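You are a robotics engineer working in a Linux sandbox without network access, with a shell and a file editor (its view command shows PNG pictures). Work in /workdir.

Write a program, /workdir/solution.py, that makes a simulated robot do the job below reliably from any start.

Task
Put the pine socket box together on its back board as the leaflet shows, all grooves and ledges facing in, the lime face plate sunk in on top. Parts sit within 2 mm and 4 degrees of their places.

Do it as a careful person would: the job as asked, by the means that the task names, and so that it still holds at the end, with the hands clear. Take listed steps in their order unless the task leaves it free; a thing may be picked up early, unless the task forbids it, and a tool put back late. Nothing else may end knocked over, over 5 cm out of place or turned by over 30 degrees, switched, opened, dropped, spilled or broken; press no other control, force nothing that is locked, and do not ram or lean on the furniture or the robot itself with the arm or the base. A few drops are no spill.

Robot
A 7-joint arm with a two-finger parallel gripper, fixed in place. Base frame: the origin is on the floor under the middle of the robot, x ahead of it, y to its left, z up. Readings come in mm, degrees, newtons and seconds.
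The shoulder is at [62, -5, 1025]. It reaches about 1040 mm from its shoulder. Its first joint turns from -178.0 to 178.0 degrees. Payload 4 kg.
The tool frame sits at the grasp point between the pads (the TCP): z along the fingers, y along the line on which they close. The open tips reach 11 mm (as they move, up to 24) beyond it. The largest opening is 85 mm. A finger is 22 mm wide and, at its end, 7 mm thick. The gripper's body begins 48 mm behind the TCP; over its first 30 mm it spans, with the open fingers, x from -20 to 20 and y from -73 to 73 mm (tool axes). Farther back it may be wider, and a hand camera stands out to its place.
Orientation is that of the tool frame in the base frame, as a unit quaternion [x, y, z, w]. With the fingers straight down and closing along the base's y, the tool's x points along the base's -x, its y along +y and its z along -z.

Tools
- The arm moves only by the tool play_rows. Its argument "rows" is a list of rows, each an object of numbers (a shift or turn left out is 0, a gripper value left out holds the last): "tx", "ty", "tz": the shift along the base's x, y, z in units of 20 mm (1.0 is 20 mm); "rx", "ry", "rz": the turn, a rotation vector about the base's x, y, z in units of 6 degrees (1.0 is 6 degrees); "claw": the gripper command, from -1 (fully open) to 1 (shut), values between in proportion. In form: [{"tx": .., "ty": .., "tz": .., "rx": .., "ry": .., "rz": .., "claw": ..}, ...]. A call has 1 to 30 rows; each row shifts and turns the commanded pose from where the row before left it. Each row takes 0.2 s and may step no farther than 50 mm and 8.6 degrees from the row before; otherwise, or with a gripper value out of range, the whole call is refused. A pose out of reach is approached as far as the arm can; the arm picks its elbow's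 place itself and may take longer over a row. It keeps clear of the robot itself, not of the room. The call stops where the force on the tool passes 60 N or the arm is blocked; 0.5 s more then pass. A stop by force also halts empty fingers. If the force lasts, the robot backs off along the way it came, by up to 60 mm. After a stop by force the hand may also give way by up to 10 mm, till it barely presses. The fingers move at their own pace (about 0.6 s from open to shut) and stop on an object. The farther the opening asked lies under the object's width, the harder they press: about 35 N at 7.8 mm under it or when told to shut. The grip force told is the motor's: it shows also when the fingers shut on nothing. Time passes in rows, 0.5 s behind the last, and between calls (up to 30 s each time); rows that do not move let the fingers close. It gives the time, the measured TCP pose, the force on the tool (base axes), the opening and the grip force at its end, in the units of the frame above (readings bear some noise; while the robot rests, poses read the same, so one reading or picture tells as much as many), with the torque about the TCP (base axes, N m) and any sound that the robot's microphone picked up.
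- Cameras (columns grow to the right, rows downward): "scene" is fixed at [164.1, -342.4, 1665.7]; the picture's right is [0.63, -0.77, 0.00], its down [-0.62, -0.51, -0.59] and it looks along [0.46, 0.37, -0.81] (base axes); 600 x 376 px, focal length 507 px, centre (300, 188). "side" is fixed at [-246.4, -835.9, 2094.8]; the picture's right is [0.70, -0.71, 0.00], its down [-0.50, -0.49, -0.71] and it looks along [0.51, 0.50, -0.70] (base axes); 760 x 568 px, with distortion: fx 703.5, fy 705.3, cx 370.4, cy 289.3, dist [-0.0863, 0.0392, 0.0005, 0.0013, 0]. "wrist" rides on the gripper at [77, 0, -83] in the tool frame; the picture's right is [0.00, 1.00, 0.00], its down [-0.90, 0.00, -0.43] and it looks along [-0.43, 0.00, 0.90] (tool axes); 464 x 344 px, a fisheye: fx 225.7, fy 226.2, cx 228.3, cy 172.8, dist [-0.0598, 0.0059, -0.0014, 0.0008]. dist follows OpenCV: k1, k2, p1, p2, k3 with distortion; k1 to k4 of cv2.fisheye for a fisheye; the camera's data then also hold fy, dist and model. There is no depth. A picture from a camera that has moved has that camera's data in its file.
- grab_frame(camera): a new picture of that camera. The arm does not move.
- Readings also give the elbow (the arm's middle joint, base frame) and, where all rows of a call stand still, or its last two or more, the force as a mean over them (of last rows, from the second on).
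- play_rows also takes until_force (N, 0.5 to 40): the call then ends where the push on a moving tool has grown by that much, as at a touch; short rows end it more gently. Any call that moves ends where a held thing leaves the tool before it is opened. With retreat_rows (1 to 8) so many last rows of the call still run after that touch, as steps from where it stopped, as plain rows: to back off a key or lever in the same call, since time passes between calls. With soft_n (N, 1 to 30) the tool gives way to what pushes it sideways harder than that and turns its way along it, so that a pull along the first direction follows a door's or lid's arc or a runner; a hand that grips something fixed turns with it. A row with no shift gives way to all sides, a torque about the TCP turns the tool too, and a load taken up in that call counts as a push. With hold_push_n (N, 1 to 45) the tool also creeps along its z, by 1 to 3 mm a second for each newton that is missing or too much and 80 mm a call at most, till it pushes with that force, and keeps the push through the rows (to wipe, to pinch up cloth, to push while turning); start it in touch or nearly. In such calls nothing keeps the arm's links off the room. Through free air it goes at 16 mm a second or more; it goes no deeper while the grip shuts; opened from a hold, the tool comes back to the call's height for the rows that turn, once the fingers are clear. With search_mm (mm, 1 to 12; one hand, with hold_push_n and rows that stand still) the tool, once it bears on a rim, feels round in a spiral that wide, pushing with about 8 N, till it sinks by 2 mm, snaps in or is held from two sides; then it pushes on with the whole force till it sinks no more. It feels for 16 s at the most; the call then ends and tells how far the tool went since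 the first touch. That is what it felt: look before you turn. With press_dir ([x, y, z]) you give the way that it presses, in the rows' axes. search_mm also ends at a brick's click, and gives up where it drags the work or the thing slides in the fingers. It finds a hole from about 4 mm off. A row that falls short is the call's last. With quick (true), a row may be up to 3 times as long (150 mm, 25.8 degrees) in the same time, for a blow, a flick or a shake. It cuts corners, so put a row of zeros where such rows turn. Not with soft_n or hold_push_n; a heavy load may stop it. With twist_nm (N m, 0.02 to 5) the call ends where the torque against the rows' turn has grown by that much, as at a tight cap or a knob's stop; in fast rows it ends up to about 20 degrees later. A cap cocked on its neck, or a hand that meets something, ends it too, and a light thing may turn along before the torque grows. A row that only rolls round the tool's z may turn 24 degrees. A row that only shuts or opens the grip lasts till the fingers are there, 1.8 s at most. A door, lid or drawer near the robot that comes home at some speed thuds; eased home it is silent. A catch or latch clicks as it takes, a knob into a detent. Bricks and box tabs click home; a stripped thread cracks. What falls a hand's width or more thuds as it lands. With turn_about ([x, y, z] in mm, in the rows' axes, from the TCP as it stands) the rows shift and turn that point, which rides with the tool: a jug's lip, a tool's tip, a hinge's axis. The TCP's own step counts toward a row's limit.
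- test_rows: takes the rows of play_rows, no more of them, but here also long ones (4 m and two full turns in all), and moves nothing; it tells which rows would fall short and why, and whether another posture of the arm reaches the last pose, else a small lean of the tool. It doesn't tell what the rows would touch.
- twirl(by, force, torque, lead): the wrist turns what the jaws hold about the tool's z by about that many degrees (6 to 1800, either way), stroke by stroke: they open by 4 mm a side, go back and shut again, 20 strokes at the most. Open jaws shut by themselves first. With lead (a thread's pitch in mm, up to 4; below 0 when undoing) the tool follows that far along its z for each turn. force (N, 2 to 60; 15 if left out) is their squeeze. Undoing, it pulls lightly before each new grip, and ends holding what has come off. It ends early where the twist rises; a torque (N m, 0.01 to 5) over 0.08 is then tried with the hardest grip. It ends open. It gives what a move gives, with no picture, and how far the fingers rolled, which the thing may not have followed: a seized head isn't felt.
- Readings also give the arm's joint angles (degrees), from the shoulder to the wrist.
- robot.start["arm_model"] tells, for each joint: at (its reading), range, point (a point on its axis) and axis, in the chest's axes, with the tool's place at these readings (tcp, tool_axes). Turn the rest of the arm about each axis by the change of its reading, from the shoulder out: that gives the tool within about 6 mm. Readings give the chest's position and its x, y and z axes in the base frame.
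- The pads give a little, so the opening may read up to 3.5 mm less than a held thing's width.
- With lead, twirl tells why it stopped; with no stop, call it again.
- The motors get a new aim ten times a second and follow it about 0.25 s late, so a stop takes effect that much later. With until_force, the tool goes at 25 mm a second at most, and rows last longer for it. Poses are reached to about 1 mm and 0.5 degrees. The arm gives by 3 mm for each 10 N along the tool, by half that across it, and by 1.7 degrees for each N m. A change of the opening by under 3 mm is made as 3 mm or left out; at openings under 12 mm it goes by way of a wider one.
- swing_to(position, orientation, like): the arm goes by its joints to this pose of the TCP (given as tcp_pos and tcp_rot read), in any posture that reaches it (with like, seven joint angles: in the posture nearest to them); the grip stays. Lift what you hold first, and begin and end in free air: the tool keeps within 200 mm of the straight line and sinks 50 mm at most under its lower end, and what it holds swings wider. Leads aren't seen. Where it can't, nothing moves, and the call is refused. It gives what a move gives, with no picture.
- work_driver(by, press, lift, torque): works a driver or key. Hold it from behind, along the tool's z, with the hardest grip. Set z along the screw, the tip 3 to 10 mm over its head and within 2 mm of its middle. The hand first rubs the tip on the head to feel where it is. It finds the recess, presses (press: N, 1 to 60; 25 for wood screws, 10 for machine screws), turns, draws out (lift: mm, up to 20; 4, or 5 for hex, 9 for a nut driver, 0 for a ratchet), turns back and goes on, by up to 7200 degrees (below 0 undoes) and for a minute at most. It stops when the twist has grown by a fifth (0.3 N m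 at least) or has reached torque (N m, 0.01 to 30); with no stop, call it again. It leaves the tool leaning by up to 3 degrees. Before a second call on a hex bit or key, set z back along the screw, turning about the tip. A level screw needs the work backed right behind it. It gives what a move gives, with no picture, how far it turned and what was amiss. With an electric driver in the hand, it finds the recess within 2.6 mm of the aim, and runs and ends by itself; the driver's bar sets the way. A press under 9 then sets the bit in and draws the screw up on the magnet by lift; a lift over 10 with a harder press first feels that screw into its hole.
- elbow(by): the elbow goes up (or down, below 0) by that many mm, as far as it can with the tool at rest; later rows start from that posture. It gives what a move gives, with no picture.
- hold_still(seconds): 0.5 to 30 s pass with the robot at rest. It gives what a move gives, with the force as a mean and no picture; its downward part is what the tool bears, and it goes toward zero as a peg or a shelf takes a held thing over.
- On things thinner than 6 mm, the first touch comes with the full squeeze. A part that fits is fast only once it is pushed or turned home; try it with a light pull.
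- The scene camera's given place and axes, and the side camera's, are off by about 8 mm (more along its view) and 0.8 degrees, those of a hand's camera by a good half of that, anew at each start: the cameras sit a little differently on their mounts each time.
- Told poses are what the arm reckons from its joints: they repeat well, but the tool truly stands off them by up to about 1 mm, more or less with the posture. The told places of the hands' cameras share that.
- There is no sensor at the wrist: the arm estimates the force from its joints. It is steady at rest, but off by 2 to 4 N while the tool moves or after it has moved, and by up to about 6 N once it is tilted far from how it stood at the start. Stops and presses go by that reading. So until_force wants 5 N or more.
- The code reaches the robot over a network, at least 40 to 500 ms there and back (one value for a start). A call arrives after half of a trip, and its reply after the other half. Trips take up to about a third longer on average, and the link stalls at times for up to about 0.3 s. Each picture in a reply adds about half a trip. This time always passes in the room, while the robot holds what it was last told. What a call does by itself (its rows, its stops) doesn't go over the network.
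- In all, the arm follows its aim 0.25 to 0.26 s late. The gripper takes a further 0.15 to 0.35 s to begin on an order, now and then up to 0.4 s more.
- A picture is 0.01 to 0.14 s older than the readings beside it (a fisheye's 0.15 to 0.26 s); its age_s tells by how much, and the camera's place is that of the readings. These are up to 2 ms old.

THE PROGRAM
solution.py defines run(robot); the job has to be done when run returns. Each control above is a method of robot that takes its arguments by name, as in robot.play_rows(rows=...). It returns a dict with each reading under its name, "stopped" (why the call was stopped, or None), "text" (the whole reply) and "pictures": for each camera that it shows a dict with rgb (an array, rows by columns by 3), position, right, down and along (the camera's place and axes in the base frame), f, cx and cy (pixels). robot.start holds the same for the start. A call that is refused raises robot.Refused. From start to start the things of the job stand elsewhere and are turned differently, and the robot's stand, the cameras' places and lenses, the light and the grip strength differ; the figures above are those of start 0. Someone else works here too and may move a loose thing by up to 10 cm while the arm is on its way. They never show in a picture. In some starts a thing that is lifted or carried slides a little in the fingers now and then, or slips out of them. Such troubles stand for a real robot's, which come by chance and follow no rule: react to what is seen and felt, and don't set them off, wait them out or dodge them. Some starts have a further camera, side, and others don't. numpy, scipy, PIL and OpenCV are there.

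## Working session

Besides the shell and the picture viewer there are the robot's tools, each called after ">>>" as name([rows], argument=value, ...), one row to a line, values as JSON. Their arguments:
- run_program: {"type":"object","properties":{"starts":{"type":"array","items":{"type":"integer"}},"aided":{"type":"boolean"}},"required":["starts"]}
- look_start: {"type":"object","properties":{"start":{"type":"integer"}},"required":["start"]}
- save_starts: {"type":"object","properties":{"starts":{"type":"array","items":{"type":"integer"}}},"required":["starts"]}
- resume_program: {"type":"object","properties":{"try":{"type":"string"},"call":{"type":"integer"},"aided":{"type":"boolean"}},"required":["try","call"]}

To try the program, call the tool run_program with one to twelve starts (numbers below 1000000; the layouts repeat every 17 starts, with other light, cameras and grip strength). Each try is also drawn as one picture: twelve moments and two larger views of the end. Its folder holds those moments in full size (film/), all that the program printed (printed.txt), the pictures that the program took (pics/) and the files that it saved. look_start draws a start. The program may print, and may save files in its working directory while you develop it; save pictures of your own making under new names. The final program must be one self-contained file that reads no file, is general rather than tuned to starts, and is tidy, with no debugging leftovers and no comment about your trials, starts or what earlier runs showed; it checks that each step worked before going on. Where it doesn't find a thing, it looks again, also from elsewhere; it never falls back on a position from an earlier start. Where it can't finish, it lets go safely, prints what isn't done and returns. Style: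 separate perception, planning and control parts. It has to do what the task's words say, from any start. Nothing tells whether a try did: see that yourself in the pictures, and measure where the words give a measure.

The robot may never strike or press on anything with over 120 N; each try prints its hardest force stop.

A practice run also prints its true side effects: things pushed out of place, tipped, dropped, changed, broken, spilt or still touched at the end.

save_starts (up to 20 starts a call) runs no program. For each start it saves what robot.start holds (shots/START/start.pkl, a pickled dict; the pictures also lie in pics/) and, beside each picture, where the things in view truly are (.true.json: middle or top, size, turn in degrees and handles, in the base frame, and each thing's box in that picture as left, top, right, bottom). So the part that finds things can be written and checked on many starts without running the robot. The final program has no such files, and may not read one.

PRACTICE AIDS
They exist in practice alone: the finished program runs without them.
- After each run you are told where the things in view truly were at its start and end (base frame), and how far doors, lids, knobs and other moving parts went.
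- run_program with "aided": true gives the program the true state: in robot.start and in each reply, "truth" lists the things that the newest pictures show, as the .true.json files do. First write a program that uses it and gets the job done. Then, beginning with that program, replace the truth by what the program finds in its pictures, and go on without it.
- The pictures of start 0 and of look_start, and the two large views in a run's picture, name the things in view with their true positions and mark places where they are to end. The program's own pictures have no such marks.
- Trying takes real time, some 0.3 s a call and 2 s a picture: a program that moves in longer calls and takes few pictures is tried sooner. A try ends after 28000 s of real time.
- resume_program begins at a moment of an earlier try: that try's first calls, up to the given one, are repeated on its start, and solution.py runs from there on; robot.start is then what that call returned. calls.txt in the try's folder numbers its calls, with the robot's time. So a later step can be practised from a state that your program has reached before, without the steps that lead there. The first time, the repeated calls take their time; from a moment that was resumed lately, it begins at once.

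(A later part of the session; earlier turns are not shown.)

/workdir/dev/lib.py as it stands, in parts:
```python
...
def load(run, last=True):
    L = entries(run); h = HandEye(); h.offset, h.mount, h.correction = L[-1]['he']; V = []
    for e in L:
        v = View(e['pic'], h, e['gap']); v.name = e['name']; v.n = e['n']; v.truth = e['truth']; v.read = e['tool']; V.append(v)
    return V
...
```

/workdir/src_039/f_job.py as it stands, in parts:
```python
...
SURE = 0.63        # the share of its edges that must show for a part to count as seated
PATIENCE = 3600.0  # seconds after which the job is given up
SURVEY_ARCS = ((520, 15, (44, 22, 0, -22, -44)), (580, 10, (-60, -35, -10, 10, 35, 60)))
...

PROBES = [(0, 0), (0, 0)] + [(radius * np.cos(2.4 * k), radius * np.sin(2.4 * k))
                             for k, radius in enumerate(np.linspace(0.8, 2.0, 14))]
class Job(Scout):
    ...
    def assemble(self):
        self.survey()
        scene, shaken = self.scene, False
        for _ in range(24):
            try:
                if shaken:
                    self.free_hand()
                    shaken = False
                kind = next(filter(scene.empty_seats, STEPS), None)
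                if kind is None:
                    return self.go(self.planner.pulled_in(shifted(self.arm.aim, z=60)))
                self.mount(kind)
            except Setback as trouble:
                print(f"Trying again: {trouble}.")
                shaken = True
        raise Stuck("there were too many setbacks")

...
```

View /workdir/tmp/a.png

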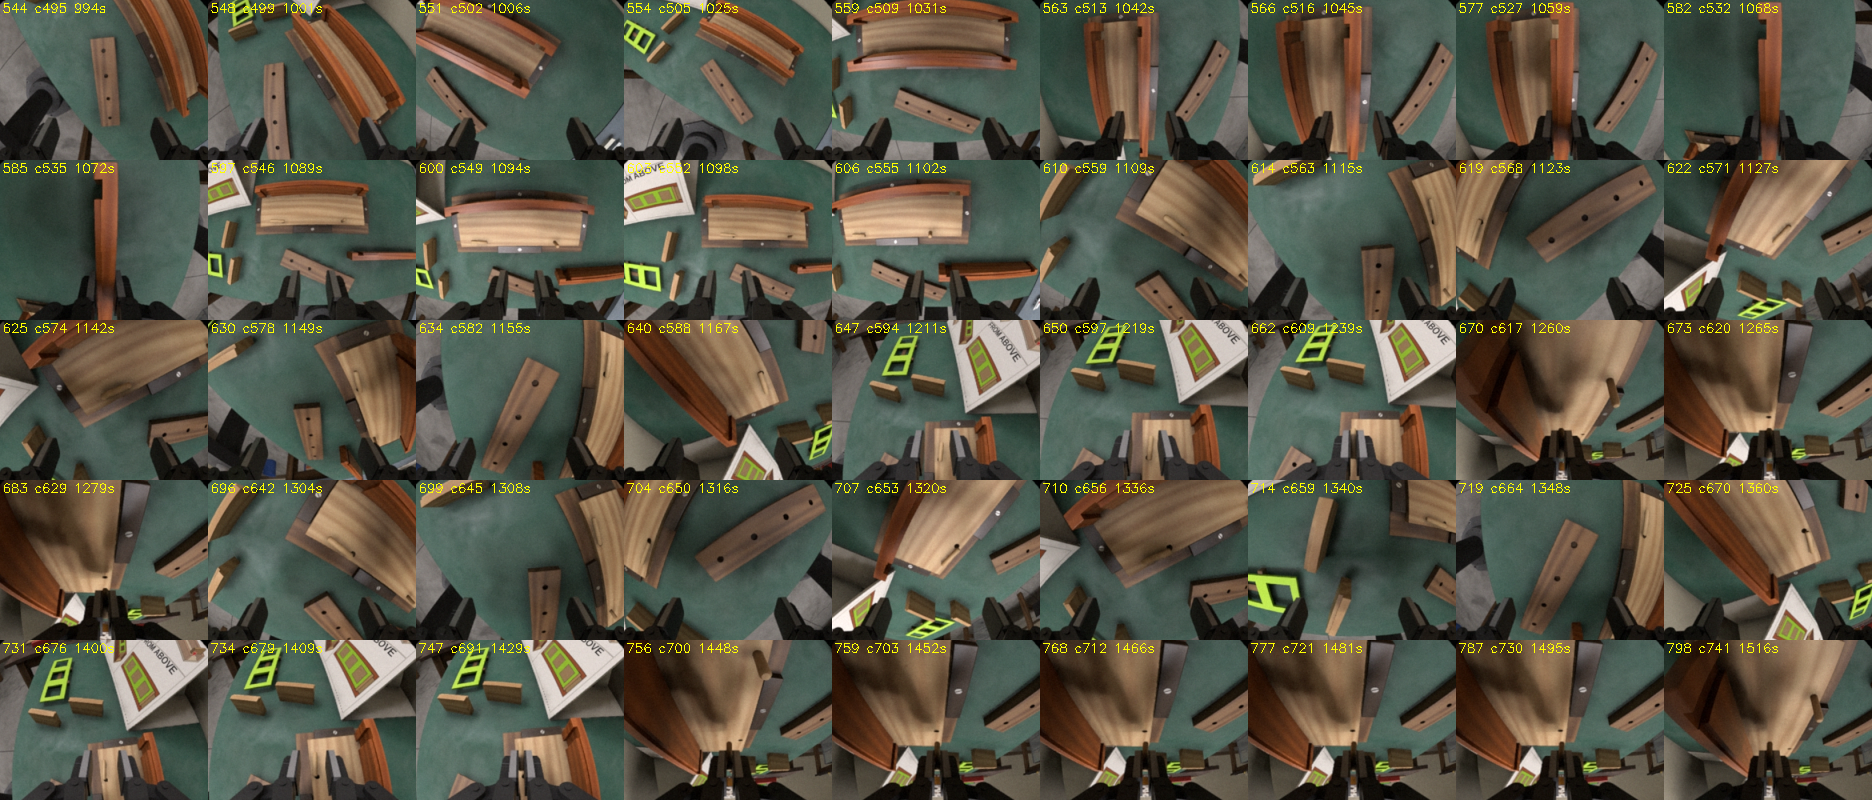

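```bash
cd /workdir && python3 - <<'E'
import glob,cv2,numpy as np,json
ims=[]
for n in (381,388,391,401,409,414,423,430,436,442):
    d=json.load(open(f'runs/040_start146/pics/{n:03d}_wrist.json'))
    print(n,np.round(d['position'],1),np.round(d['along'],3),np.round(d['right'],3))
    im=cv2.imread(f'runs/040_start146/pics/{n:03d}_wrist.png')
    im=im[0:300,150:310]
    im=cv2.resize(im,None,fx=2.3,fy=2.3,interpolation=cv2.INTER_CUBIC)
    im=np.clip(255*(im/255.)**0.7,0,255).astype(np.uint8)
    cv2.putText(im,f'{n}',(2,16),0,0.6,(0,255,255),2); ims.append(im)
cv2.imwrite('tmp/a.png',np.vstack([np.hstack(ims[i:i+5]) for i in range(0,len(ims),5)]))
E
sed -n 340,408p runs/040_start146/calls.txt | awk '{printf "%s %s %s | ",$1,$2,substr($4,1,4)}'
```

```text
381 [841.  -37.8 889.8] [ 0.254  0.446 -0.858] [-0.949 -0.055 -0.309]
388 [681.8 164.5 927.5] [ 0.013 -0.421 -0.907] [ 1.    -0.004  0.016]
391 [682.3 171.6 914.7] [ 0.01  -0.47  -0.883] [1.    0.002 0.01 ]
401 [682.4 172.7 915.2] [ 0.006 -0.478 -0.878] [1.    0.001 0.007]
409 [682.3 179.5 892.2] [ 0.012 -0.53  -0.848] [1.    0.002 0.013]
414 [682.5 169.8 918.8] [ 0.005 -0.454 -0.891] [ 1.    -0.002  0.007]
423 [682.  169.  918.6] [ 0.01  -0.444 -0.896] [ 1.    -0.003  0.013]
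430 [680.7 174.7 897.3] [ 0.019 -0.479 -0.877] [ 1.    -0.002  0.023]
436 [680.8 162.2 927.6] [ 0.016 -0.386 -0.922] [ 1.    -0.002  0.018]
442 [681.5 161.5 908. ] [ 0.022 -0.381 -0.924] [ 1.    -0.003  0.026]
340 704.0 play | 341 707.6 play | 342 708.9 elbo | 343 712.1 play | 344 713.8 hold | 345 714.0 grab | 346 716.3 play | 347 717.9 hold | 348 718.1 grab | 349 719.6 play | 350 720.8 hold | 351 722.4 play | 352 725.5 play | 353 727.7 play | 354 730.4 play | 355 732.5 play | 356 734.2 play | 357 735.8 hold | 358 736.0 grab | 359 737.3 play | 360 738.5 hold | 361 739.4 play | 362 741.7 play | 363 744.8 play | 364 746.5 hold | 365 746.6 grab | 366 749.3 play | 367 751.2 play | 368 752.9 play | 369 754.5 hold | 370 754.7 grab | 371 756.2 play | 372 757.4 hold | 373 758.3 play | 374 760.5 play | 375 763.4 play | 376 765.5 play | 377 767.2 play | 378 768.9 hold | 379 769.0 grab | 380 770.7 play | 381 771.9 hold | 382 772.7 play | 383 775.8 play | 384 778.5 play | 385 780.2 hold | 386 780.4 grab | 387 783.3 play | 388 785.1 play | 389 786.8 play | 390 788.5 hold | 391 788.6 grab | 392 790.3 play | 393 791.5 hold | 394 792.4 play | 395 795.5 play | 396 797.1 hold | 397 797.3 grab | 398 800.5 play | 399 802.6 play | 400 805.3 play | 401 806.1 play | 402 807.4 play | 403 808.9 play | 404 811.7 play | 405 814.2 play | 406 815.9 hold | 407 816.0 grab | 408 818.5 play | 
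```

View /workdir/tmp/a.png

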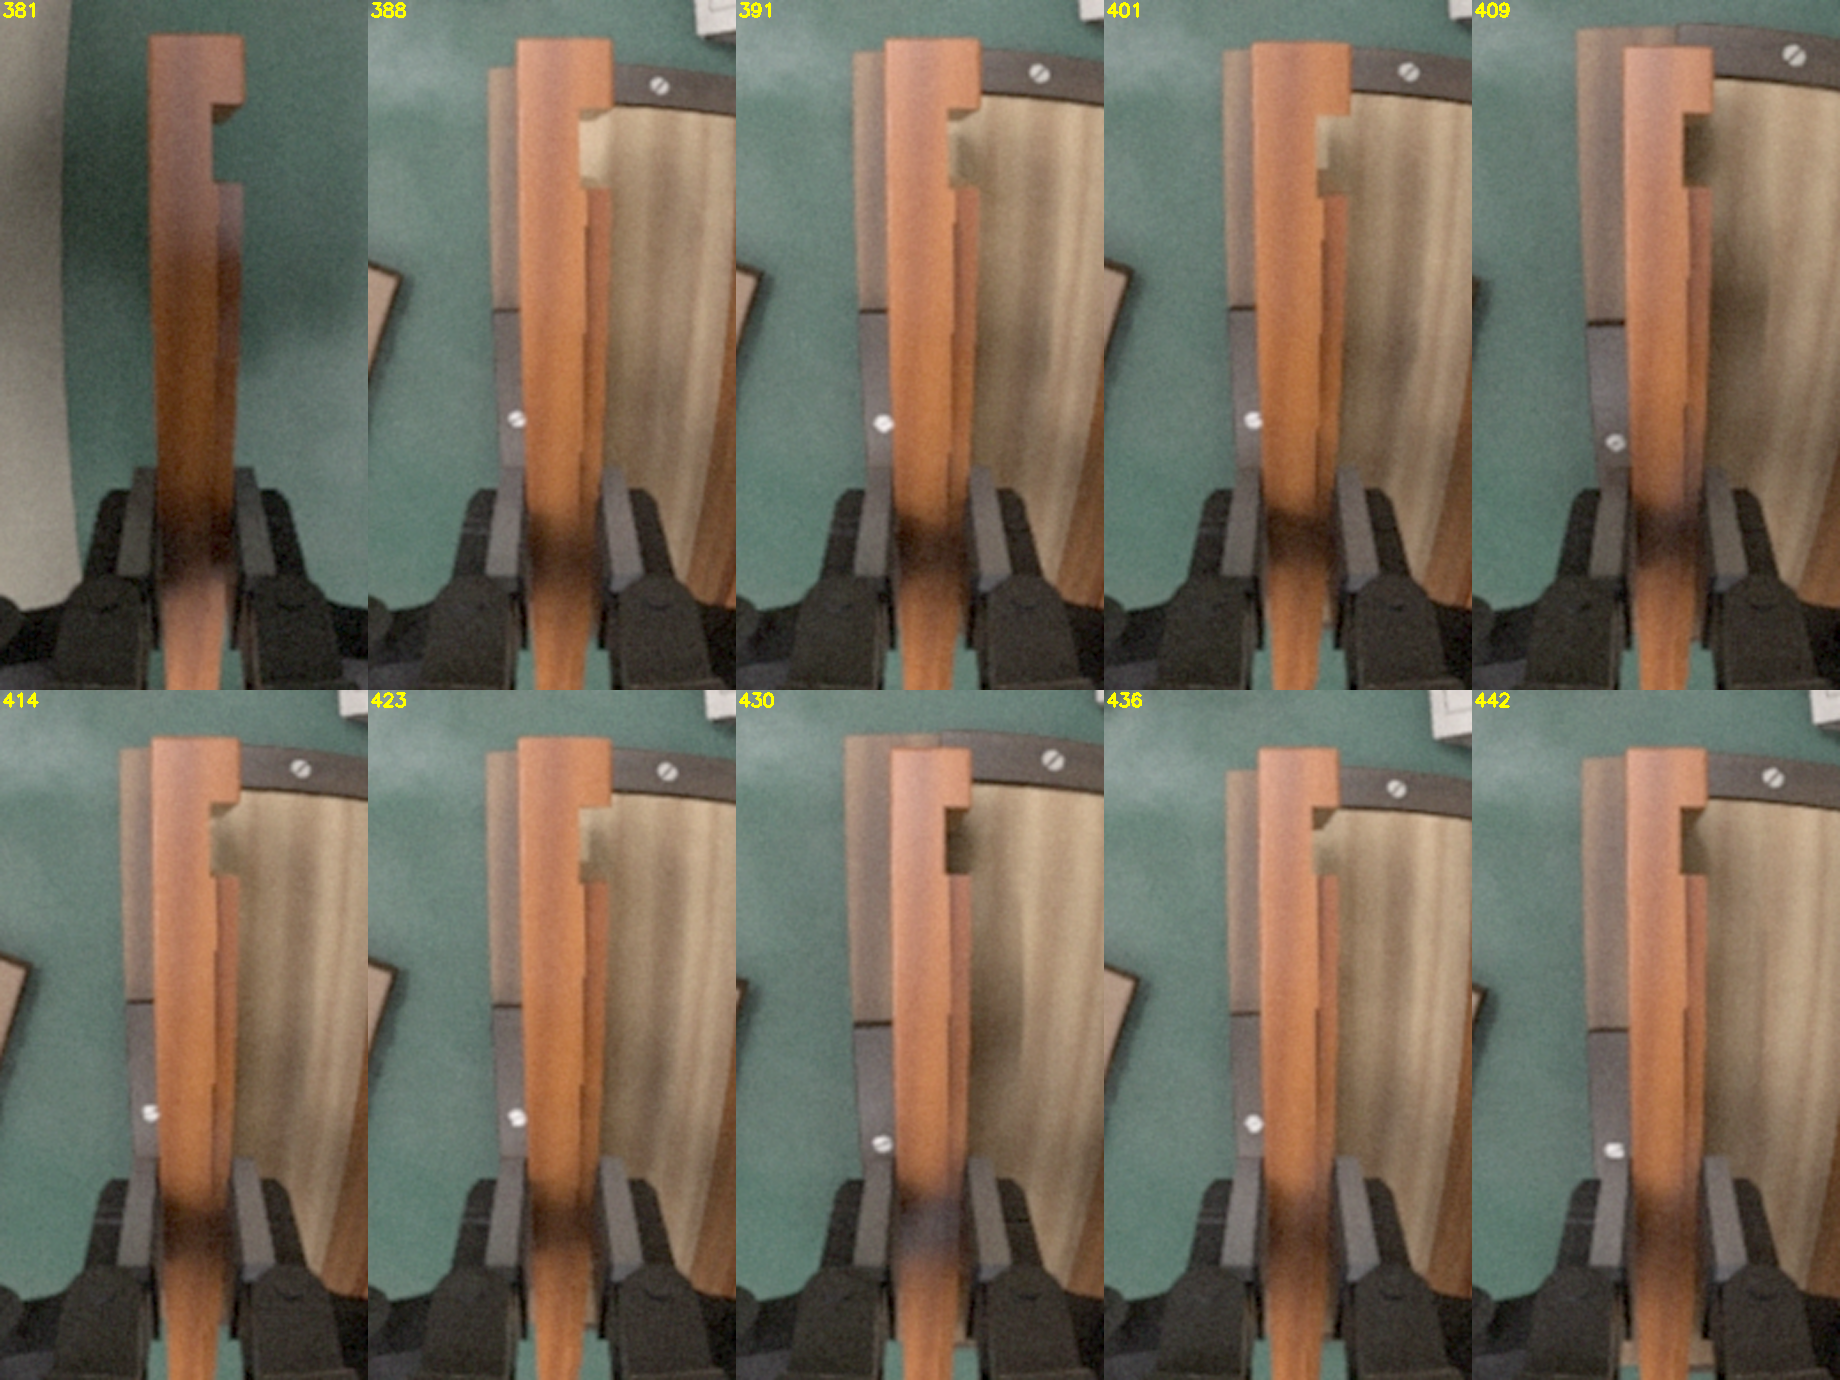

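```bash
cd /workdir && tail -c 120 src/b_fit.py | cat -A | tail -4 && printf '\n\n' >> src/b_fit.py && sed -i 's/^PATIENCE = 3600.0  #/PATIENCE = 6000.0  #/; ' src/f_job.py src/e_arm.py && grep -n "PATIENCE =" src/*.py && python3 - <<'E'
import re
p='/workdir/src/f_job.py'
s=open(p).read()
assert s.count('for _ in range(24):')==1
s=s.replace('for _ in range(24):','for _ in range(ROUNDS):')
s=s.replace('PROBES = [(0, 0), (0, 0)]','ROUNDS = 40  # how many mountings and repairs are tried in all\nPROBES = [(0, 0), (0, 0)]')
open(p,'w').write(s)
E
cat src/*.py > solution.py && diff tmp/clean_040.py solution.py; awk 'length>120' solution.py; python3 -c "import solution"
```

```text
, 2, 2, 1.5, 1.5))$
    hand_eye.correction = before @ twist(x[6:])$
    return Fit(board @ twist(x[:6]), support, count)$
src/f_job.py:9:PATIENCE = 6000.0  # seconds after which the job is given up
564a565,566
> 
> 
1647c1649
< PATIENCE = 3600.0  # seconds after which the job is given up
---
> PATIENCE = 6000.0  # seconds after which the job is given up
1887a1890
> ROUNDS = 40  # how many mountings and repairs are tried in all
2178c2181
<         for _ in range(24):
---
>         for _ in range(ROUNDS):
```

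>>> run_program(starts=[151,152,153,154,155,156,157,158,159,160,161,162])

```text
start 151: the program ran to its end; ended at 954 s after 491 calls; force stops 0; side effects: none; picture: runs/041_start151/film.png
truly, at the start (base frame, mm): dowel middle [481.0, -125.0, 759.0], turned -74.0 degrees; dowel middle [492.0, -164.0, 759.0], turned -74.0 degrees; dowel middle [503.0, -202.0, 759.0], turned -74.0 degrees; dowel middle [514.0, -241.0, 759.0], turned -74.0 degrees; long side middle [669.0, -329.0, 760.0], turned -5.0 degrees; end piece middle [502.0, 79.0, 760.0], turned -8.0 degrees; long side middle [517.0, -409.0, 760.0], turned -20.0 degrees; end piece middle [463.0, 170.0, 760.0], turned -59.0 degrees; lime face plate middle [545.0, 270.0, 754.0], turned -92.0 degrees; dowel block middle [497.0, -183.0, 746.0], turned -74.0 degrees; back board middle [620.0, -125.0, 749.0], turned -90.0 degrees; socket box leaflet middle [710.0, 231.0, 873.0], turned -94.0 degrees; plate rest middle [545.0, 270.0, 746.0], turned -92.0 degrees
truly, at the end (base frame, mm): dowel middle [654.0, -186.0, 761.0], turned 75.0 degrees; dowel middle [655.0, -66.0, 761.0], turned 165.0 degrees; dowel middle [588.0, -185.0, 761.0], turned -28.0 degrees; dowel middle [588.0, -66.0, 761.0], turned -150.0 degrees; long side middle [655.0, -126.0, 775.0], turned -90.0 degrees; end piece middle [623.0, -34.0, 775.0], turned 90.0 degrees; long side middle [588.0, -126.0, 775.0], turned 90.0 degrees; end piece middle [621.0, -218.0, 775.0], turned -91.0 degrees; lime face plate middle [621.0, -125.0, 794.0], turned 90.0 degrees; back board middle [621.0, -126.0, 749.0], turned -90.0 degrees; dowel block middle [498.0, -185.0, 746.0], turned -74.0 degrees; socket box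 leaflet middle [710.0, 231.0, 873.0], turned -94.0 degrees; plate rest middle [546.0, 270.0, 746.0], turned -92.0 degrees
truly, parts that move: brown carton right top flap turns from 90 (shut) to 0 (open) degrees: -0 at the start, -0 to -0 on the way, -0 at the end

start 152: the program ran to its end; ended at 815 s after 462 calls; force stops 0; side effects: none; picture: runs/041_start152/film.png
truly, at the start (base frame, mm): long side middle [608.0, -199.0, 760.0], turned 177.0 degrees; end piece middle [577.0, 100.0, 760.0], turned -175.0 degrees; long side middle [633.0, -318.0, 760.0], turned 28.0 degrees; end piece middle [584.0, -25.0, 760.0], turned -155.0 degrees; lime face plate middle [603.0, 273.0, 754.0], turned -81.0 degrees; dowel block middle [503.0, -68.0, 746.0], turned -79.0 degrees; back board middle [670.0, -25.0, 749.0], turned -90.0 degrees; plate rest middle [603.0, 273.0, 746.0], turned -81.0 degrees
truly, at the end (base frame, mm): long side middle [636.0, -24.0, 775.0], turned 90.0 degrees; end piece middle [670.0, 69.0, 775.0], turned 90.0 degrees; long side middle [703.0, -23.0, 775.0], turned -90.0 degrees; end piece middle [671.0, -116.0, 775.0], turned -90.0 degrees; lime face plate middle [671.0, -24.0, 794.0], turned -90.0 degrees; back board middle [670.0, -24.0, 749.0], turned -90.0 degrees; dowel block middle [504.0, -68.0, 746.0], turned -79.0 degrees; plate rest middle [603.0, 273.0, 746.0], turned -81.0 degrees; socket box leaflet middle [781.0, 335.0, 873.0], turned -90.0 degrees
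truly, parts that move: brown carton right top flap turns from 90 (shut) to 0 (open) degrees: -0 at the start, -0 to -0 on the way, -0 at the end

start 153: the program ran to its end; ended at 829 s after 456 calls; force stops 0; side effects: none; picture: runs/041_start153/film.png
truly, at the start (base frame, mm): dowel middle [510.0, 25.0, 759.0], turned -95.0 degrees; dowel middle [507.0, -15.0, 759.0], turned -95.0 degrees; dowel middle [504.0, -54.0, 759.0], turned -95.0 degrees; dowel middle [501.0, -94.0, 759.0], turned -95.0 degrees; long side middle [597.0, -189.0, 760.0], turned 166.0 degrees; end piece middle [495.0, 217.0, 760.0], turned 52.0 degrees; long side middle [692.0, -267.0, 760.0], turned 7.0 degrees; end piece middle [647.0, 363.0, 760.0], turned -159.0 degrees; lime face plate middle [580.0, 345.0, 754.0], turned -90.0 degrees; dowel block middle [506.0, -35.0, 746.0], turned -95.0 degrees; back board middle [670.0, -25.0, 749.0], turned -90.0 degrees; plate rest middle [580.0, 345.0, 746.0], turned -90.0 degrees; socket box leaflet middle [781.0, 335.0, 873.0], turned -90.0 degrees
truly, at the end (base frame, mm): dowel middle [703.0, -84.0, 761.0], turned 30.0 degrees; dowel middle [703.0, 36.0, 761.0], turned 150.0 degrees; dowel middle [637.0, -83.0, 761.0], turned -15.0 degrees; dowel middle [637.0, 37.0, 761.0], turned -160.0 degrees; long side middle [703.0, -23.0, 775.0], turned -90.0 degrees; end piece middle [670.0, 69.0, 775.0], turned 90.0 degrees; long side middle [637.0, -23.0, 775.0], turned 90.0 degrees; end piece middle [671.0, -116.0, 775.0], turned -90.0 degrees; lime face plate middle [671.0, -24.0, 794.0], turned -90.0 degrees; back board middle [670.0, -24.0, 749.0], turned -90.0 degrees; dowel block middle [505.0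, -34.0, 746.0], turned -94.0 degrees; socket box leaflet middle [781.0, 335.0, 873.0], turned -90.0 degrees; plate rest middle [580.0, 345.0, 746.0], turned -90.0 degrees
truly, parts that move: brown carton right top flap turns from 90 (shut) to 0 (open) degrees: -0 at the start, -0 to -0 on the way, -0 at the end

start 154: the program ran to its end; ended at 1177 s after 631 calls; force stops 0; side effects: none; picture: runs/041_start154/film.png
truly, at the start (base frame, mm): dowel middle [450.0, -3.0, 759.0], turned -92.0 degrees; long side middle [593.0, -226.0, 760.0], turned 12.0 degrees; end piece middle [393.0, 166.0, 760.0], turned 29.0 degrees; long side middle [567.0, -343.0, 760.0], turned 146.0 degrees; end piece middle [388.0, -84.0, 760.0], turned 163.0 degrees; lime face plate middle [435.0, 366.0, 754.0], turned -90.0 degrees; clip-in switch middle [405.0, -452.0, 750.0], turned -93.0 degrees; clip-in switch middle [310.0, -452.0, 750.0], turned -85.0 degrees; clip-in blank middle [500.0, -452.0, 748.0], turned -86.0 degrees; dowel block middle [451.0, 17.0, 746.0], turned -92.0 degrees; clip-in switch middle [405.0, -517.0, 750.0], turned -96.0 degrees; clip-in switch middle [310.0, -517.0, 750.0], turned -87.0 degrees; back board middle [570.0, -25.0, 749.0], turned -90.0 degrees
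truly, at the end (base frame, mm): dowel middle [538.0, -85.0, 761.0], turned -45.0 degrees; long side middle [605.0, -25.0, 775.0], turned -90.0 degrees; end piece middle [572.0, -118.0, 775.0], turned -90.0 degrees; long side middle [539.0, -26.0, 775.0], turned 90.0 degrees; end piece middle [572.0, 67.0, 775.0], turned 90.0 degrees; lime face plate middle [571.0, -25.0, 794.0], turned -90.0 degrees; back board middle [571.0, -25.0, 749.0], turned -90.0 degrees; dowel block middle [450.0, 17.0, 746.0], turned -92.0 degrees; socket box leaflet middle [681.0, 335.0, 873.0], turned -90.0 degrees
truly, parts that move: brown carton right top flap turns from 90 (shut) to 0 (open) degrees: -0 at the start, -0 to -0 on the way, -0 at the end
Trying again: the long side has left the fingers.

start 155: the program ran to its end; ended at 848 s after 491 calls; force stops 0; side effects: none; picture: runs/041_start155/film.png
truly, at the start (base frame, mm): dowel middle [553.0, 70.0, 759.0], turned -74.0 degrees; long side middle [714.0, -152.0, 760.0], turned -166.0 degrees; end piece middle [568.0, 185.0, 760.0], turned -106.0 degrees; long side middle [692.0, -288.0, 760.0], turned 172.0 degrees; end piece middle [699.0, 375.0, 760.0], turned 4.0 degrees; lime face plate middle [572.0, 335.0, 754.0], turned -88.0 degrees; plate rest middle [572.0, 335.0, 746.0], turned -88.0 degrees; dowel block middle [558.0, 51.0, 746.0], turned -74.0 degrees
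truly, at the end (base frame, mm): long side middle [688.0, 25.0, 775.0], turned 90.0 degrees; end piece middle [721.0, 117.0, 775.0], turned 90.0 degrees; long side middle [755.0, 25.0, 775.0], turned -90.0 degrees; end piece middle [722.0, -67.0, 775.0], turned -91.0 degrees; lime face plate middle [721.0, 25.0, 794.0], turned -90.0 degrees; back board middle [721.0, 25.0, 749.0], turned -90.0 degrees; dowel block middle [558.0, 51.0, 746.0], turned -74.0 degrees; plate rest middle [572.0, 335.0, 746.0], turned -88.0 degrees; socket box leaflet middle [831.0, 385.0, 873.0], turned -90.0 degrees

start 156: the program ran to its end; ended at 812 s after 469 calls; force stops 0; side effects: none; picture: runs/041_start156/film.png
truly, at the start (base frame, mm): long side middle [618.0, -107.0, 760.0], turned -3.0 degrees; end piece middle [448.0, 215.0, 760.0], turned 170.0 degrees; long side middle [706.0, -168.0, 760.0], turned 177.0 degrees; end piece middle [460.0, -30.0, 760.0], turned 118.0 degrees; lime face plate middle [515.0, 503.0, 754.0], turned -62.0 degrees; dowel block middle [508.0, 134.0, 746.0], turned -100.0 degrees; back board middle [620.0, 125.0, 749.0], turned -90.0 degrees; socket box leaflet middle [710.0, 487.0, 873.0], turned -94.0 degrees; plate rest middle [515.0, 503.0, 746.0], turned -62.0 degrees
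truly, at the end (base frame, mm): long side middle [654.0, 126.0, 775.0], turned -90.0 degrees; end piece middle [622.0, 34.0, 775.0], turned -90.0 degrees; long side middle [587.0, 126.0, 775.0], turned 90.0 degrees; end piece middle [620.0, 218.0, 775.0], turned 90.0 degrees; lime face plate middle [620.0, 126.0, 794.0], turned -90.0 degrees; back board middle [620.0, 126.0, 749.0], turned -90.0 degrees; dowel block middle [508.0, 134.0, 746.0], turned -100.0 degrees; socket box leaflet middle [710.0, 487.0, 873.0], turned -94.0 degrees; plate rest middle [515.0, 503.0, 746.0], turned -62.0 degrees

start 157: the program ran to its end; ended at 818 s after 461 calls; force stops 0; side effects: none; picture: runs/041_start157/film.png
truly, at the start (base frame, mm): dowel middle [564.0, 114.0, 759.0], turned -90.0 degrees; dowel middle [564.0, 74.0, 759.0], turned -90.0 degrees; dowel middle [565.0, 34.0, 759.0], turned -90.0 degrees; dowel middle [565.0, -6.0, 759.0], turned -90.0 degrees; long side middle [654.0, -169.0, 760.0], turned -15.0 degrees; end piece middle [494.0, -58.0, 760.0], turned -7.0 degrees; long side middle [719.0, -242.0, 760.0], turned 2.0 degrees; end piece middle [489.0, 304.0, 760.0], turned -1.0 degrees; lime face plate middle [579.0, 376.0, 754.0], turned -84.0 degrees; dowel block middle [564.0, 54.0, 746.0], turned -90.0 degrees; back board middle [670.0, 25.0, 749.0], turned -90.0 degrees
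truly, at the end (base frame, mm): dowel middle [704.0, -34.0, 761.0], turned 15.0 degrees; dowel middle [703.0, 86.0, 761.0], turned 166.0 degrees; dowel middle [638.0, -35.0, 761.0], turned -45.0 degrees; dowel middle [637.0, 85.0, 761.0], turned -135.0 degrees; long side middle [704.0, 25.0, 775.0], turned -90.0 degrees; end piece middle [670.0, 118.0, 775.0], turned 90.0 degrees; long side middle [637.0, 25.0, 775.0], turned 90.0 degrees; end piece middle [672.0, -67.0, 775.0], turned -90.0 degrees; lime face plate middle [671.0, 26.0, 794.0], turned -90.0 degrees; back board middle [670.0, 26.0, 749.0], turned -90.0 degrees; dowel block middle [564.0, 54.0, 746.0], turned -89.0 degrees; socket box leaflet middle [780.0, 374.0, 873.0], turned -93.0 degrees; plate rest middle [579.0, 376.0, 746.0], turned -84.0 degrees
truly, parts that move: brown carton right top flap turns from 90 (shut) to 0 (open) degrees: -0 at the start, -0 to -0 on the way, -0 at the end

start 158: the program ran to its end; ended at 1112 s after 585 calls; force stops 0; side effects: none; picture: runs/041_start158/film.png
truly, at the start (base frame, mm): dowel middle [616.0, 20.0, 759.0], turned -112.0 degrees; dowel middle [601.0, -17.0, 759.0], turned -112.0 degrees; dowel middle [586.0, -54.0, 759.0], turned -112.0 degrees; dowel middle [571.0, -91.0, 759.0], turned -112.0 degrees; long side middle [726.0, -209.0, 760.0], turned -153.0 degrees; end piece middle [528.0, 348.0, 760.0], turned 174.0 degrees; long side middle [652.0, -333.0, 760.0], turned -170.0 degrees; end piece middle [606.0, 87.0, 760.0], turned 85.0 degrees; lime face plate middle [615.0, 267.0, 754.0], turned -100.0 degrees; dowel block middle [593.0, -36.0, 746.0], turned -112.0 degrees; back board middle [720.0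, -25.0, 749.0], turned -90.0 degrees
truly, at the end (base frame, mm): dowel middle [755.0, -85.0, 761.0], turned 15.0 degrees; dowel middle [754.0, 35.0, 761.0], turned -15.0 degrees; dowel middle [688.0, -85.0, 761.0], turned -45.0 degrees; dowel middle [688.0, 35.0, 761.0], turned -165.0 degrees; long side middle [688.0, -25.0, 775.0], turned 90.0 degrees; end piece middle [722.0, -117.0, 775.0], turned -90.0 degrees; long side middle [755.0, -25.0, 775.0], turned -90.0 degrees; end piece middle [722.0, 67.0, 775.0], turned 90.0 degrees; lime face plate middle [722.0, -26.0, 794.0], turned -90.0 degrees; back board middle [721.0, -25.0, 749.0], turned -90.0 degrees; dowel block middle [593.0, -36.0, 746.0], turned -112.0 degrees; plate rest middle [615.0, 267.0, 746.0], turned -100.0 degrees; socket box leaflet middle [826.0, 341.0, 873.0], turned -90.0 degrees
truly, parts that move: brown carton right top flap turns from 90 (shut) to 0 (open) degrees: -0 at the start, -0 to -0 on the way, -0 at the end
Trying again: the dowel has left the fingers.
Trying again: the long side has left the fingers.
Trying again: the face plate has left the fingers.

start 159: the program ran to its end; ended at 823 s after 484 calls; force stops 0; side effects: none; picture: runs/041_start159/film.png
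truly, at the start (base frame, mm): dowel middle [553.0, -47.0, 759.0], turned -71.0 degrees; dowel middle [566.0, -84.0, 759.0], turned -71.0 degrees; dowel middle [580.0, -122.0, 759.0], turned -71.0 degrees; dowel middle [593.0, -160.0, 759.0], turned -71.0 degrees; long side middle [681.0, -304.0, 760.0], turned -11.0 degrees; end piece middle [620.0, 37.0, 760.0], turned 140.0 degrees; long side middle [626.0, -384.0, 760.0], turned -165.0 degrees; end piece middle [568.0, 284.0, 760.0], turned -8.0 degrees; lime face plate middle [672.0, 232.0, 754.0], turned -82.0 degrees; dowel block middle [573.0, -103.0, 746.0], turned -71.0 degrees; plate rest middle [672.0, 232.0, 746.0], turned -82.0 degrees
truly, at the end (base frame, mm): dowel middle [754.0, -185.0, 761.0], turned 74.0 degrees; dowel middle [753.0, -65.0, 761.0], turned 165.0 degrees; dowel middle [687.0, -185.0, 761.0], turned -45.0 degrees; dowel middle [687.0, -65.0, 761.0], turned -135.0 degrees; long side middle [754.0, -125.0, 775.0], turned -90.0 degrees; end piece middle [721.0, -217.0, 775.0], turned -90.0 degrees; long side middle [687.0, -125.0, 775.0], turned 90.0 degrees; end piece middle [720.0, -33.0, 775.0], turned 90.0 degrees; lime face plate middle [721.0, -125.0, 794.0], turned -90.0 degrees; back board middle [720.0, -124.0, 749.0], turned -90.0 degrees; dowel block middle [573.0, -103.0, 746.0], turned -71.0 degrees; socket box leaflet middle [831.0, 227.0, 873.0], turned -89.0 degrees; plate rest middle [672.0, 232.0, 746.0], turned -82.0 degrees
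truly, parts that move: brown carton right top flap turns from 90 (shut) to 0 (open) degrees: -0 at the start, -0 to -0 on the way, -0 at the end; brown carton right wall turns from 90 (shut) to 0 (open) degrees: 2 at the start, 2 to 2 on the way, 2 at the end; brown carton back top flap turns from 90 (shut) to 0 (open) degrees: 0 at the start, 0 to 0 on the way, 0 at the end; brown carton right bottom flap turns from 90 (shut) to 0 (open) degrees: -0 at the start, -0 to -0 on the way, -0 at the end; brown carton back wall turns from 90 (shut) to 0 (open) degrees: 178 at the start, 178 to 178 on the way, 178 at the end

start 160: the program ran to its end; ended at 1191 s after 538 calls; force stops 0; side effects: none; picture: runs/041_start160/film.png
truly, at the start (base frame, mm): dowel middle [501.0, -25.0, 759.0], turned -60.0 degrees; dowel middle [521.0, -60.0, 759.0], turned -60.0 degrees; dowel middle [541.0, -94.0, 759.0], turned -60.0 degrees; dowel middle [561.0, -129.0, 759.0], turned -60.0 degrees; long side middle [679.0, -279.0, 760.0], turned -14.0 degrees; end piece middle [617.0, 192.0, 760.0], turned -171.0 degrees; long side middle [580.0, -377.0, 760.0], turned -3.0 degrees; end piece middle [587.0, 64.0, 760.0], turned 147.0 degrees; lime face plate middle [523.0, 260.0, 754.0], turned -78.0 degrees; dowel block middle [531.0, -77.0, 746.0], turned -60.0 degrees; plate rest middle [523.0, 260.0, 746.0], turned -78.0 degrees; back board middle [670.0, -75.0, 749.0], turned -90.0 degrees; socket box leaflet middle [769.0, 275.0, 873.0], turned -92.0 degrees
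truly, at the end (base frame, mm): dowel middle [705.0, -134.0, 761.0], turned 45.0 degrees; dowel middle [704.0, -14.0, 761.0], turned 139.0 degrees; dowel middle [638.0, -134.0, 761.0], turned 76.0 degrees; dowel middle [637.0, -15.0, 761.0], turned -68.0 degrees; long side middle [704.0, -74.0, 775.0], turned -89.0 degrees; end piece middle [669.0, 18.0, 775.0], turned 91.0 degrees; long side middle [637.0, -75.0, 775.0], turned 91.0 degrees; end piece middle [673.0, -166.0, 775.0], turned -89.0 degrees; lime face plate middle [670.0, -74.0, 794.0], turned -89.0 degrees; back board middle [671.0, -74.0, 749.0], turned -90.0 degrees; dowel block middle [531.0, -77.0, 746.0], turned -60.0 degrees; socket box leaflet middle [769.0, 275.0, 873.0], turned -92.0 degrees; plate rest middle [523.0, 260.0, 746.0], turned -78.0 degrees
truly, parts that move: brown carton right top flap turns from 90 (shut) to 0 (open) degrees: -0 at the start, -0 to -0 on the way, -0 at the end
Trying again: the dowel has left the fingers.
Trying again: the dowel has left the fingers.

start 161: the program ran to its end; ended at 804 s after 462 calls; force stops 0; side effects: none; picture: runs/041_start161/film.png
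truly, at the start (base frame, mm): dowel middle [498.0, -33.0, 759.0], turned -86.0 degrees; dowel middle [501.0, -73.0, 759.0], turned -86.0 degrees; dowel middle [503.0, -113.0, 759.0], turned -86.0 degrees; dowel middle [506.0, -153.0, 759.0], turned -86.0 degrees; long side middle [623.0, -395.0, 760.0], turned -13.0 degrees; end piece middle [424.0, 16.0, 760.0], turned 29.0 degrees; long side middle [646.0, -298.0, 760.0], turned 6.0 degrees; end piece middle [539.0, 64.0, 760.0], turned -75.0 degrees; lime face plate middle [521.0, 288.0, 754.0], turned -97.0 degrees; plate rest middle [521.0, 288.0, 746.0], turned -97.0 degrees; socket box leaflet middle [707.0, 233.0, 873.0], turned -90.0 degrees; dowel block middle [502.0, -93.0, 746.0], turned -86.0 degrees
truly, at the end (base frame, mm): dowel middle [654.0, -186.0, 761.0], turned 15.0 degrees; dowel middle [654.0, -66.0, 761.0], turned 135.0 degrees; dowel middle [588.0, -186.0, 761.0], turned -14.0 degrees; dowel middle [587.0, -66.0, 761.0], turned -135.0 degrees; long side middle [654.0, -126.0, 775.0], turned -90.0 degrees; end piece middle [621.0, -34.0, 775.0], turned 90.0 degrees; long side middle [588.0, -126.0, 775.0], turned 90.0 degrees; end piece middle [622.0, -219.0, 775.0], turned -90.0 degrees; lime face plate middle [621.0, -125.0, 794.0], turned -90.0 degrees; back board middle [620.0, -125.0, 749.0], turned -90.0 degrees; dowel block middle [501.0, -92.0, 746.0], turned -86.0 degrees; socket box leaflet middle [707.0, 233.0, 873.0], turned -90.0 degrees
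truly, parts that move: brown carton right top flap turns from 90 (shut) to 0 (open) degrees: -0 at the start, -0 to -0 on the way, -0 at the end

start 162: the program ran to its end; ended at 760 s after 450 calls; force stops 0; side effects: none; picture: runs/041_start162/film.png
truly, at the start (base frame, mm): dowel middle [580.0, 83.0, 759.0], turned -76.0 degrees; dowel middle [590.0, 45.0, 759.0], turned -76.0 degrees; dowel middle [600.0, 6.0, 759.0], turned -76.0 degrees; dowel middle [610.0, -33.0, 759.0], turned -76.0 degrees; long side middle [703.0, -258.0, 760.0], turned 177.0 degrees; end piece middle [670.0, 95.0, 760.0], turned 32.0 degrees; long side middle [683.0, -352.0, 760.0], turned -26.0 degrees; end piece middle [598.0, 155.0, 760.0], turned 86.0 degrees; lime face plate middle [620.0, 301.0, 754.0], turned -111.0 degrees; dowel block middle [595.0, 25.0, 746.0], turned -76.0 degrees; back board middle [720.0, -75.0, 749.0], turned -90.0 degrees
truly, at the end (base frame, mm): dowel middle [753.0, -136.0, 761.0], turned 44.0 degrees; dowel middle [753.0, -16.0, 761.0], turned 135.0 degrees; dowel middle [686.0, -136.0, 761.0], turned -30.0 degrees; dowel middle [687.0, -16.0, 761.0], turned -152.0 degrees; long side middle [687.0, -76.0, 775.0], turned 90.0 degrees; end piece middle [721.0, -168.0, 775.0], turned -90.0 degrees; long side middle [753.0, -76.0, 775.0], turned -90.0 degrees; end piece middle [721.0, 16.0, 775.0], turned 90.0 degrees; lime face plate middle [720.0, -75.0, 794.0], turned -90.0 degrees; back board middle [720.0, -75.0, 749.0], turned -90.0 degrees; dowel block middle [595.0, 25.0, 746.0], turned -76.0 degrees; socket box leaflet middle [823.0, 284.0, 873.0], turned -86.0 degrees; plate rest middle [620.0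, 301.0, 746.0], turned -111.0 degrees
truly, parts that move: brown carton right top flap turns from 90 (shut) to 0 (open) degrees: -0 at the start, -0 to -0 on the way, -0 at the end
```

```bash
cd /workdir && ls start0/pics shots | head -30 && python3 -c "
import json,glob
f=glob.glob('shots/0/**/*scene*.true.json',recursive=True)[0]
d=json.load(open(f)); print(type(d)); 
for t in (d if isinstance(d,list) else d.get('things',d)):
    if any(k in str(t) for k in ('board','jig','place','end piece')): print(t)
"; ls runs/041_start160 runs/041_start160/pics | head -12; ls *.md notes* 2>/dev/null
```

```text
shots:
0
1
10
100
101
102
103
104
105
106
107
108
109
11
110
111
112
113
114
115
116
117
12
13
14
15
16
2
3
<class 'dict'>
{'name': 'end piece', 'centre': [495.0, 217.0, 760.0], 'size': [12.0, 61.0, 40.0], 'yaw': 52.0, 'tilt': 0, 'foot_top_z': [740.0, 780.0], 'box': [179, 201, 211, 221]}
{'name': 'end piece', 'centre': [647.0, 363.0, 760.0], 'size': [12.0, 61.0, 40.0], 'yaw': -159.0, 'tilt': 0, 'foot_top_z': [740.0, 780.0], 'box': [185, 130, 212, 149]}
runs/041_start160:
calls.txt
film
film.png
pics
printed.txt
solution.py

runs/041_start160/pics:
000_scene.json
000_scene.png
000_side.json
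```

View /workdir/start0/pics/000_scene.png

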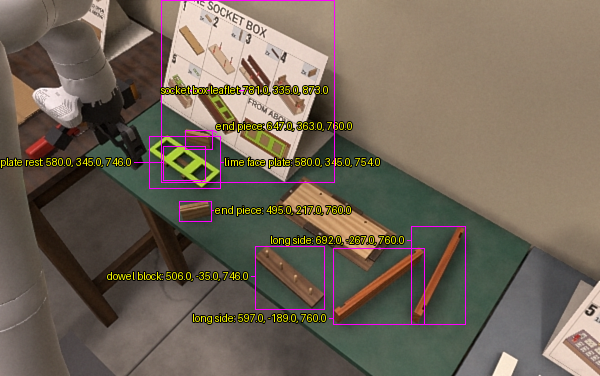

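```bash
cd /workdir && python3 - <<'E'
import numpy as np, glob, cv2
# board, near side, far side, -y end, +y end, plate (x, y), then the dowels that were listed
R={151:([621,-126],[588,-126],[655,-126],[621,-218],[623,-34],[621,-125],[[654,-186],[655,-66],[588,-185],[588,-66]]),
152:([670,-24],[636,-24],[703,-23],[671,-116],[670,69],[671,-24],[]),
153:([670,-24],[637,-23],[703,-23],[671,-116],[670,69],[671,-24],[[703,-84],[703,36],[637,-83],[637,37]]),
154:([571,-25],[539,-26],[605,-25],[572,-118],[572,67],[571,-25],[[538,-85]]),
155:([721,25],[688,25],[755,25],[722,-67],[721,117],[721,25],[]),
156:([620,126],[587,126],[654,126],[622,34],[620,218],[620,126],[]),
157:([670,26],[637,25],[704,25],[672,-67],[670,118],[671,26],[[704,-34],[703,86],[638,-35],[637,85]]),
158:([721,-25],[688,-25],[755,-25],[722,-117],[722,67],[722,-26],[[755,-85],[754,35],[688,-85],[688,35]]),
159:([720,-124],[687,-125],[754,-125],[721,-217],[720,-33],[721,-125],[[754,-185],[753,-65],[687,-185],[687,-65]]),
160:([671,-74],[637,-75],[704,-74],[673,-166],[669,18],[670,-74],[[705,-134],[704,-14],[638,-134],[637,-15]]),
161:([620,-125],[588,-126],[654,-126],[622,-219],[621,-34],[621,-125],[[654,-186],[654,-66],[588,-186],[587,-66]]),
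162:([720,-75],[687,-76],[753,-76],[721,-168],[721,16],[720,-75],[[753,-136],[753,-16],[686,-136],[687,-16]])}
N=np.array([[-33,0],[33,0],[0,-92],[0,92],[0,0]])
for s,(b,*p,d) in R.items():
    b=np.array(b,float); p=np.array(p,float); a=0; c=b
    if len(d)==4:
        d=np.array(d,float); n=np.sign(d-b)*[33,60]; q=d-d.mean(0)
        a=np.clip(np.arctan2((n[:,0]*q[:,1]-n[:,1]*q[:,0]).sum(),(n*q).sum()),-np.radians(.5),np.radians(.5))
        c=np.clip(d.mean(0),b-.5,b+.5)
    Rm=np.array([[np.cos(a),-np.sin(a)],[np.sin(a),np.cos(a)]])
    print(s,'raw',np.linalg.norm(p-b-N,axis=1).round(1),'board frame refined by the dowels',np.linalg.norm((p-c)@Rm-N,axis=1).round(1) if len(d)==4 else '-')
ims=[]
for s in range(151,163):
    f=sorted(glob.glob(f'runs/041_start{s}/pics/*wrist*.png'),key=lambda p:int(p.split('/')[-1].split('_')[0]))[-1]
    im=cv2.imread(f)[50:190,85:375]; im=cv2.resize(im,None,fx=2,fy=2,interpolation=cv2.INTER_CUBIC)
    cv2.putText(im,str(s),(4,16),0,0.6,(0,255,255),2); ims.append(im)
cv2.imwrite('tmp/a.png',np.vstack([np.hstack(ims[i:i+3]) for i in (0,3,6,9)]))
E
```

```text
151 raw [0. 1. 0. 2. 1.] board frame refined by the dowels [0.5 0.8 0.3 1.3 0.8]
152 raw [1. 1. 1. 1. 1.] board frame refined by the dowels -
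153 raw [1. 1. 1. 1. 1.] board frame refined by the dowels [0.4 0.6 1.4 0.6 1.1]
154 raw [1.4 1.  1.4 1.  0. ] board frame refined by the dowels -
155 raw [0. 1. 1. 0. 0.] board frame refined by the dowels -
156 raw [0. 1. 2. 0. 0.] board frame refined by the dowels -
157 raw [1.  1.4 2.2 0.  1. ] board frame refined by the dowels [0.5 0.9 0.9 0.6 0.7]
158 raw [0.  1.  1.  1.  1.4] board frame refined by the dowels [0.3 0.8 0.5 1.  1.2]
159 raw [1.  1.4 1.4 1.  1.4] board frame refined by the dowels [0.5 1.  0.7 0.5 0.9]
160 raw [1.4 0.  2.  2.  1. ] board frame refined by the dowels [1.1 0.  1.3 1.3 1. ]
161 raw [1.4 1.4 2.8 1.4 1. ] board frame refined by the dowels [0.6 0.8 1.9 0.9 0.7]
162 raw [1.  1.  1.4 1.4 0. ] board frame refined by the dowels [0.7 0.5 1.6 1.1 0.6]
```

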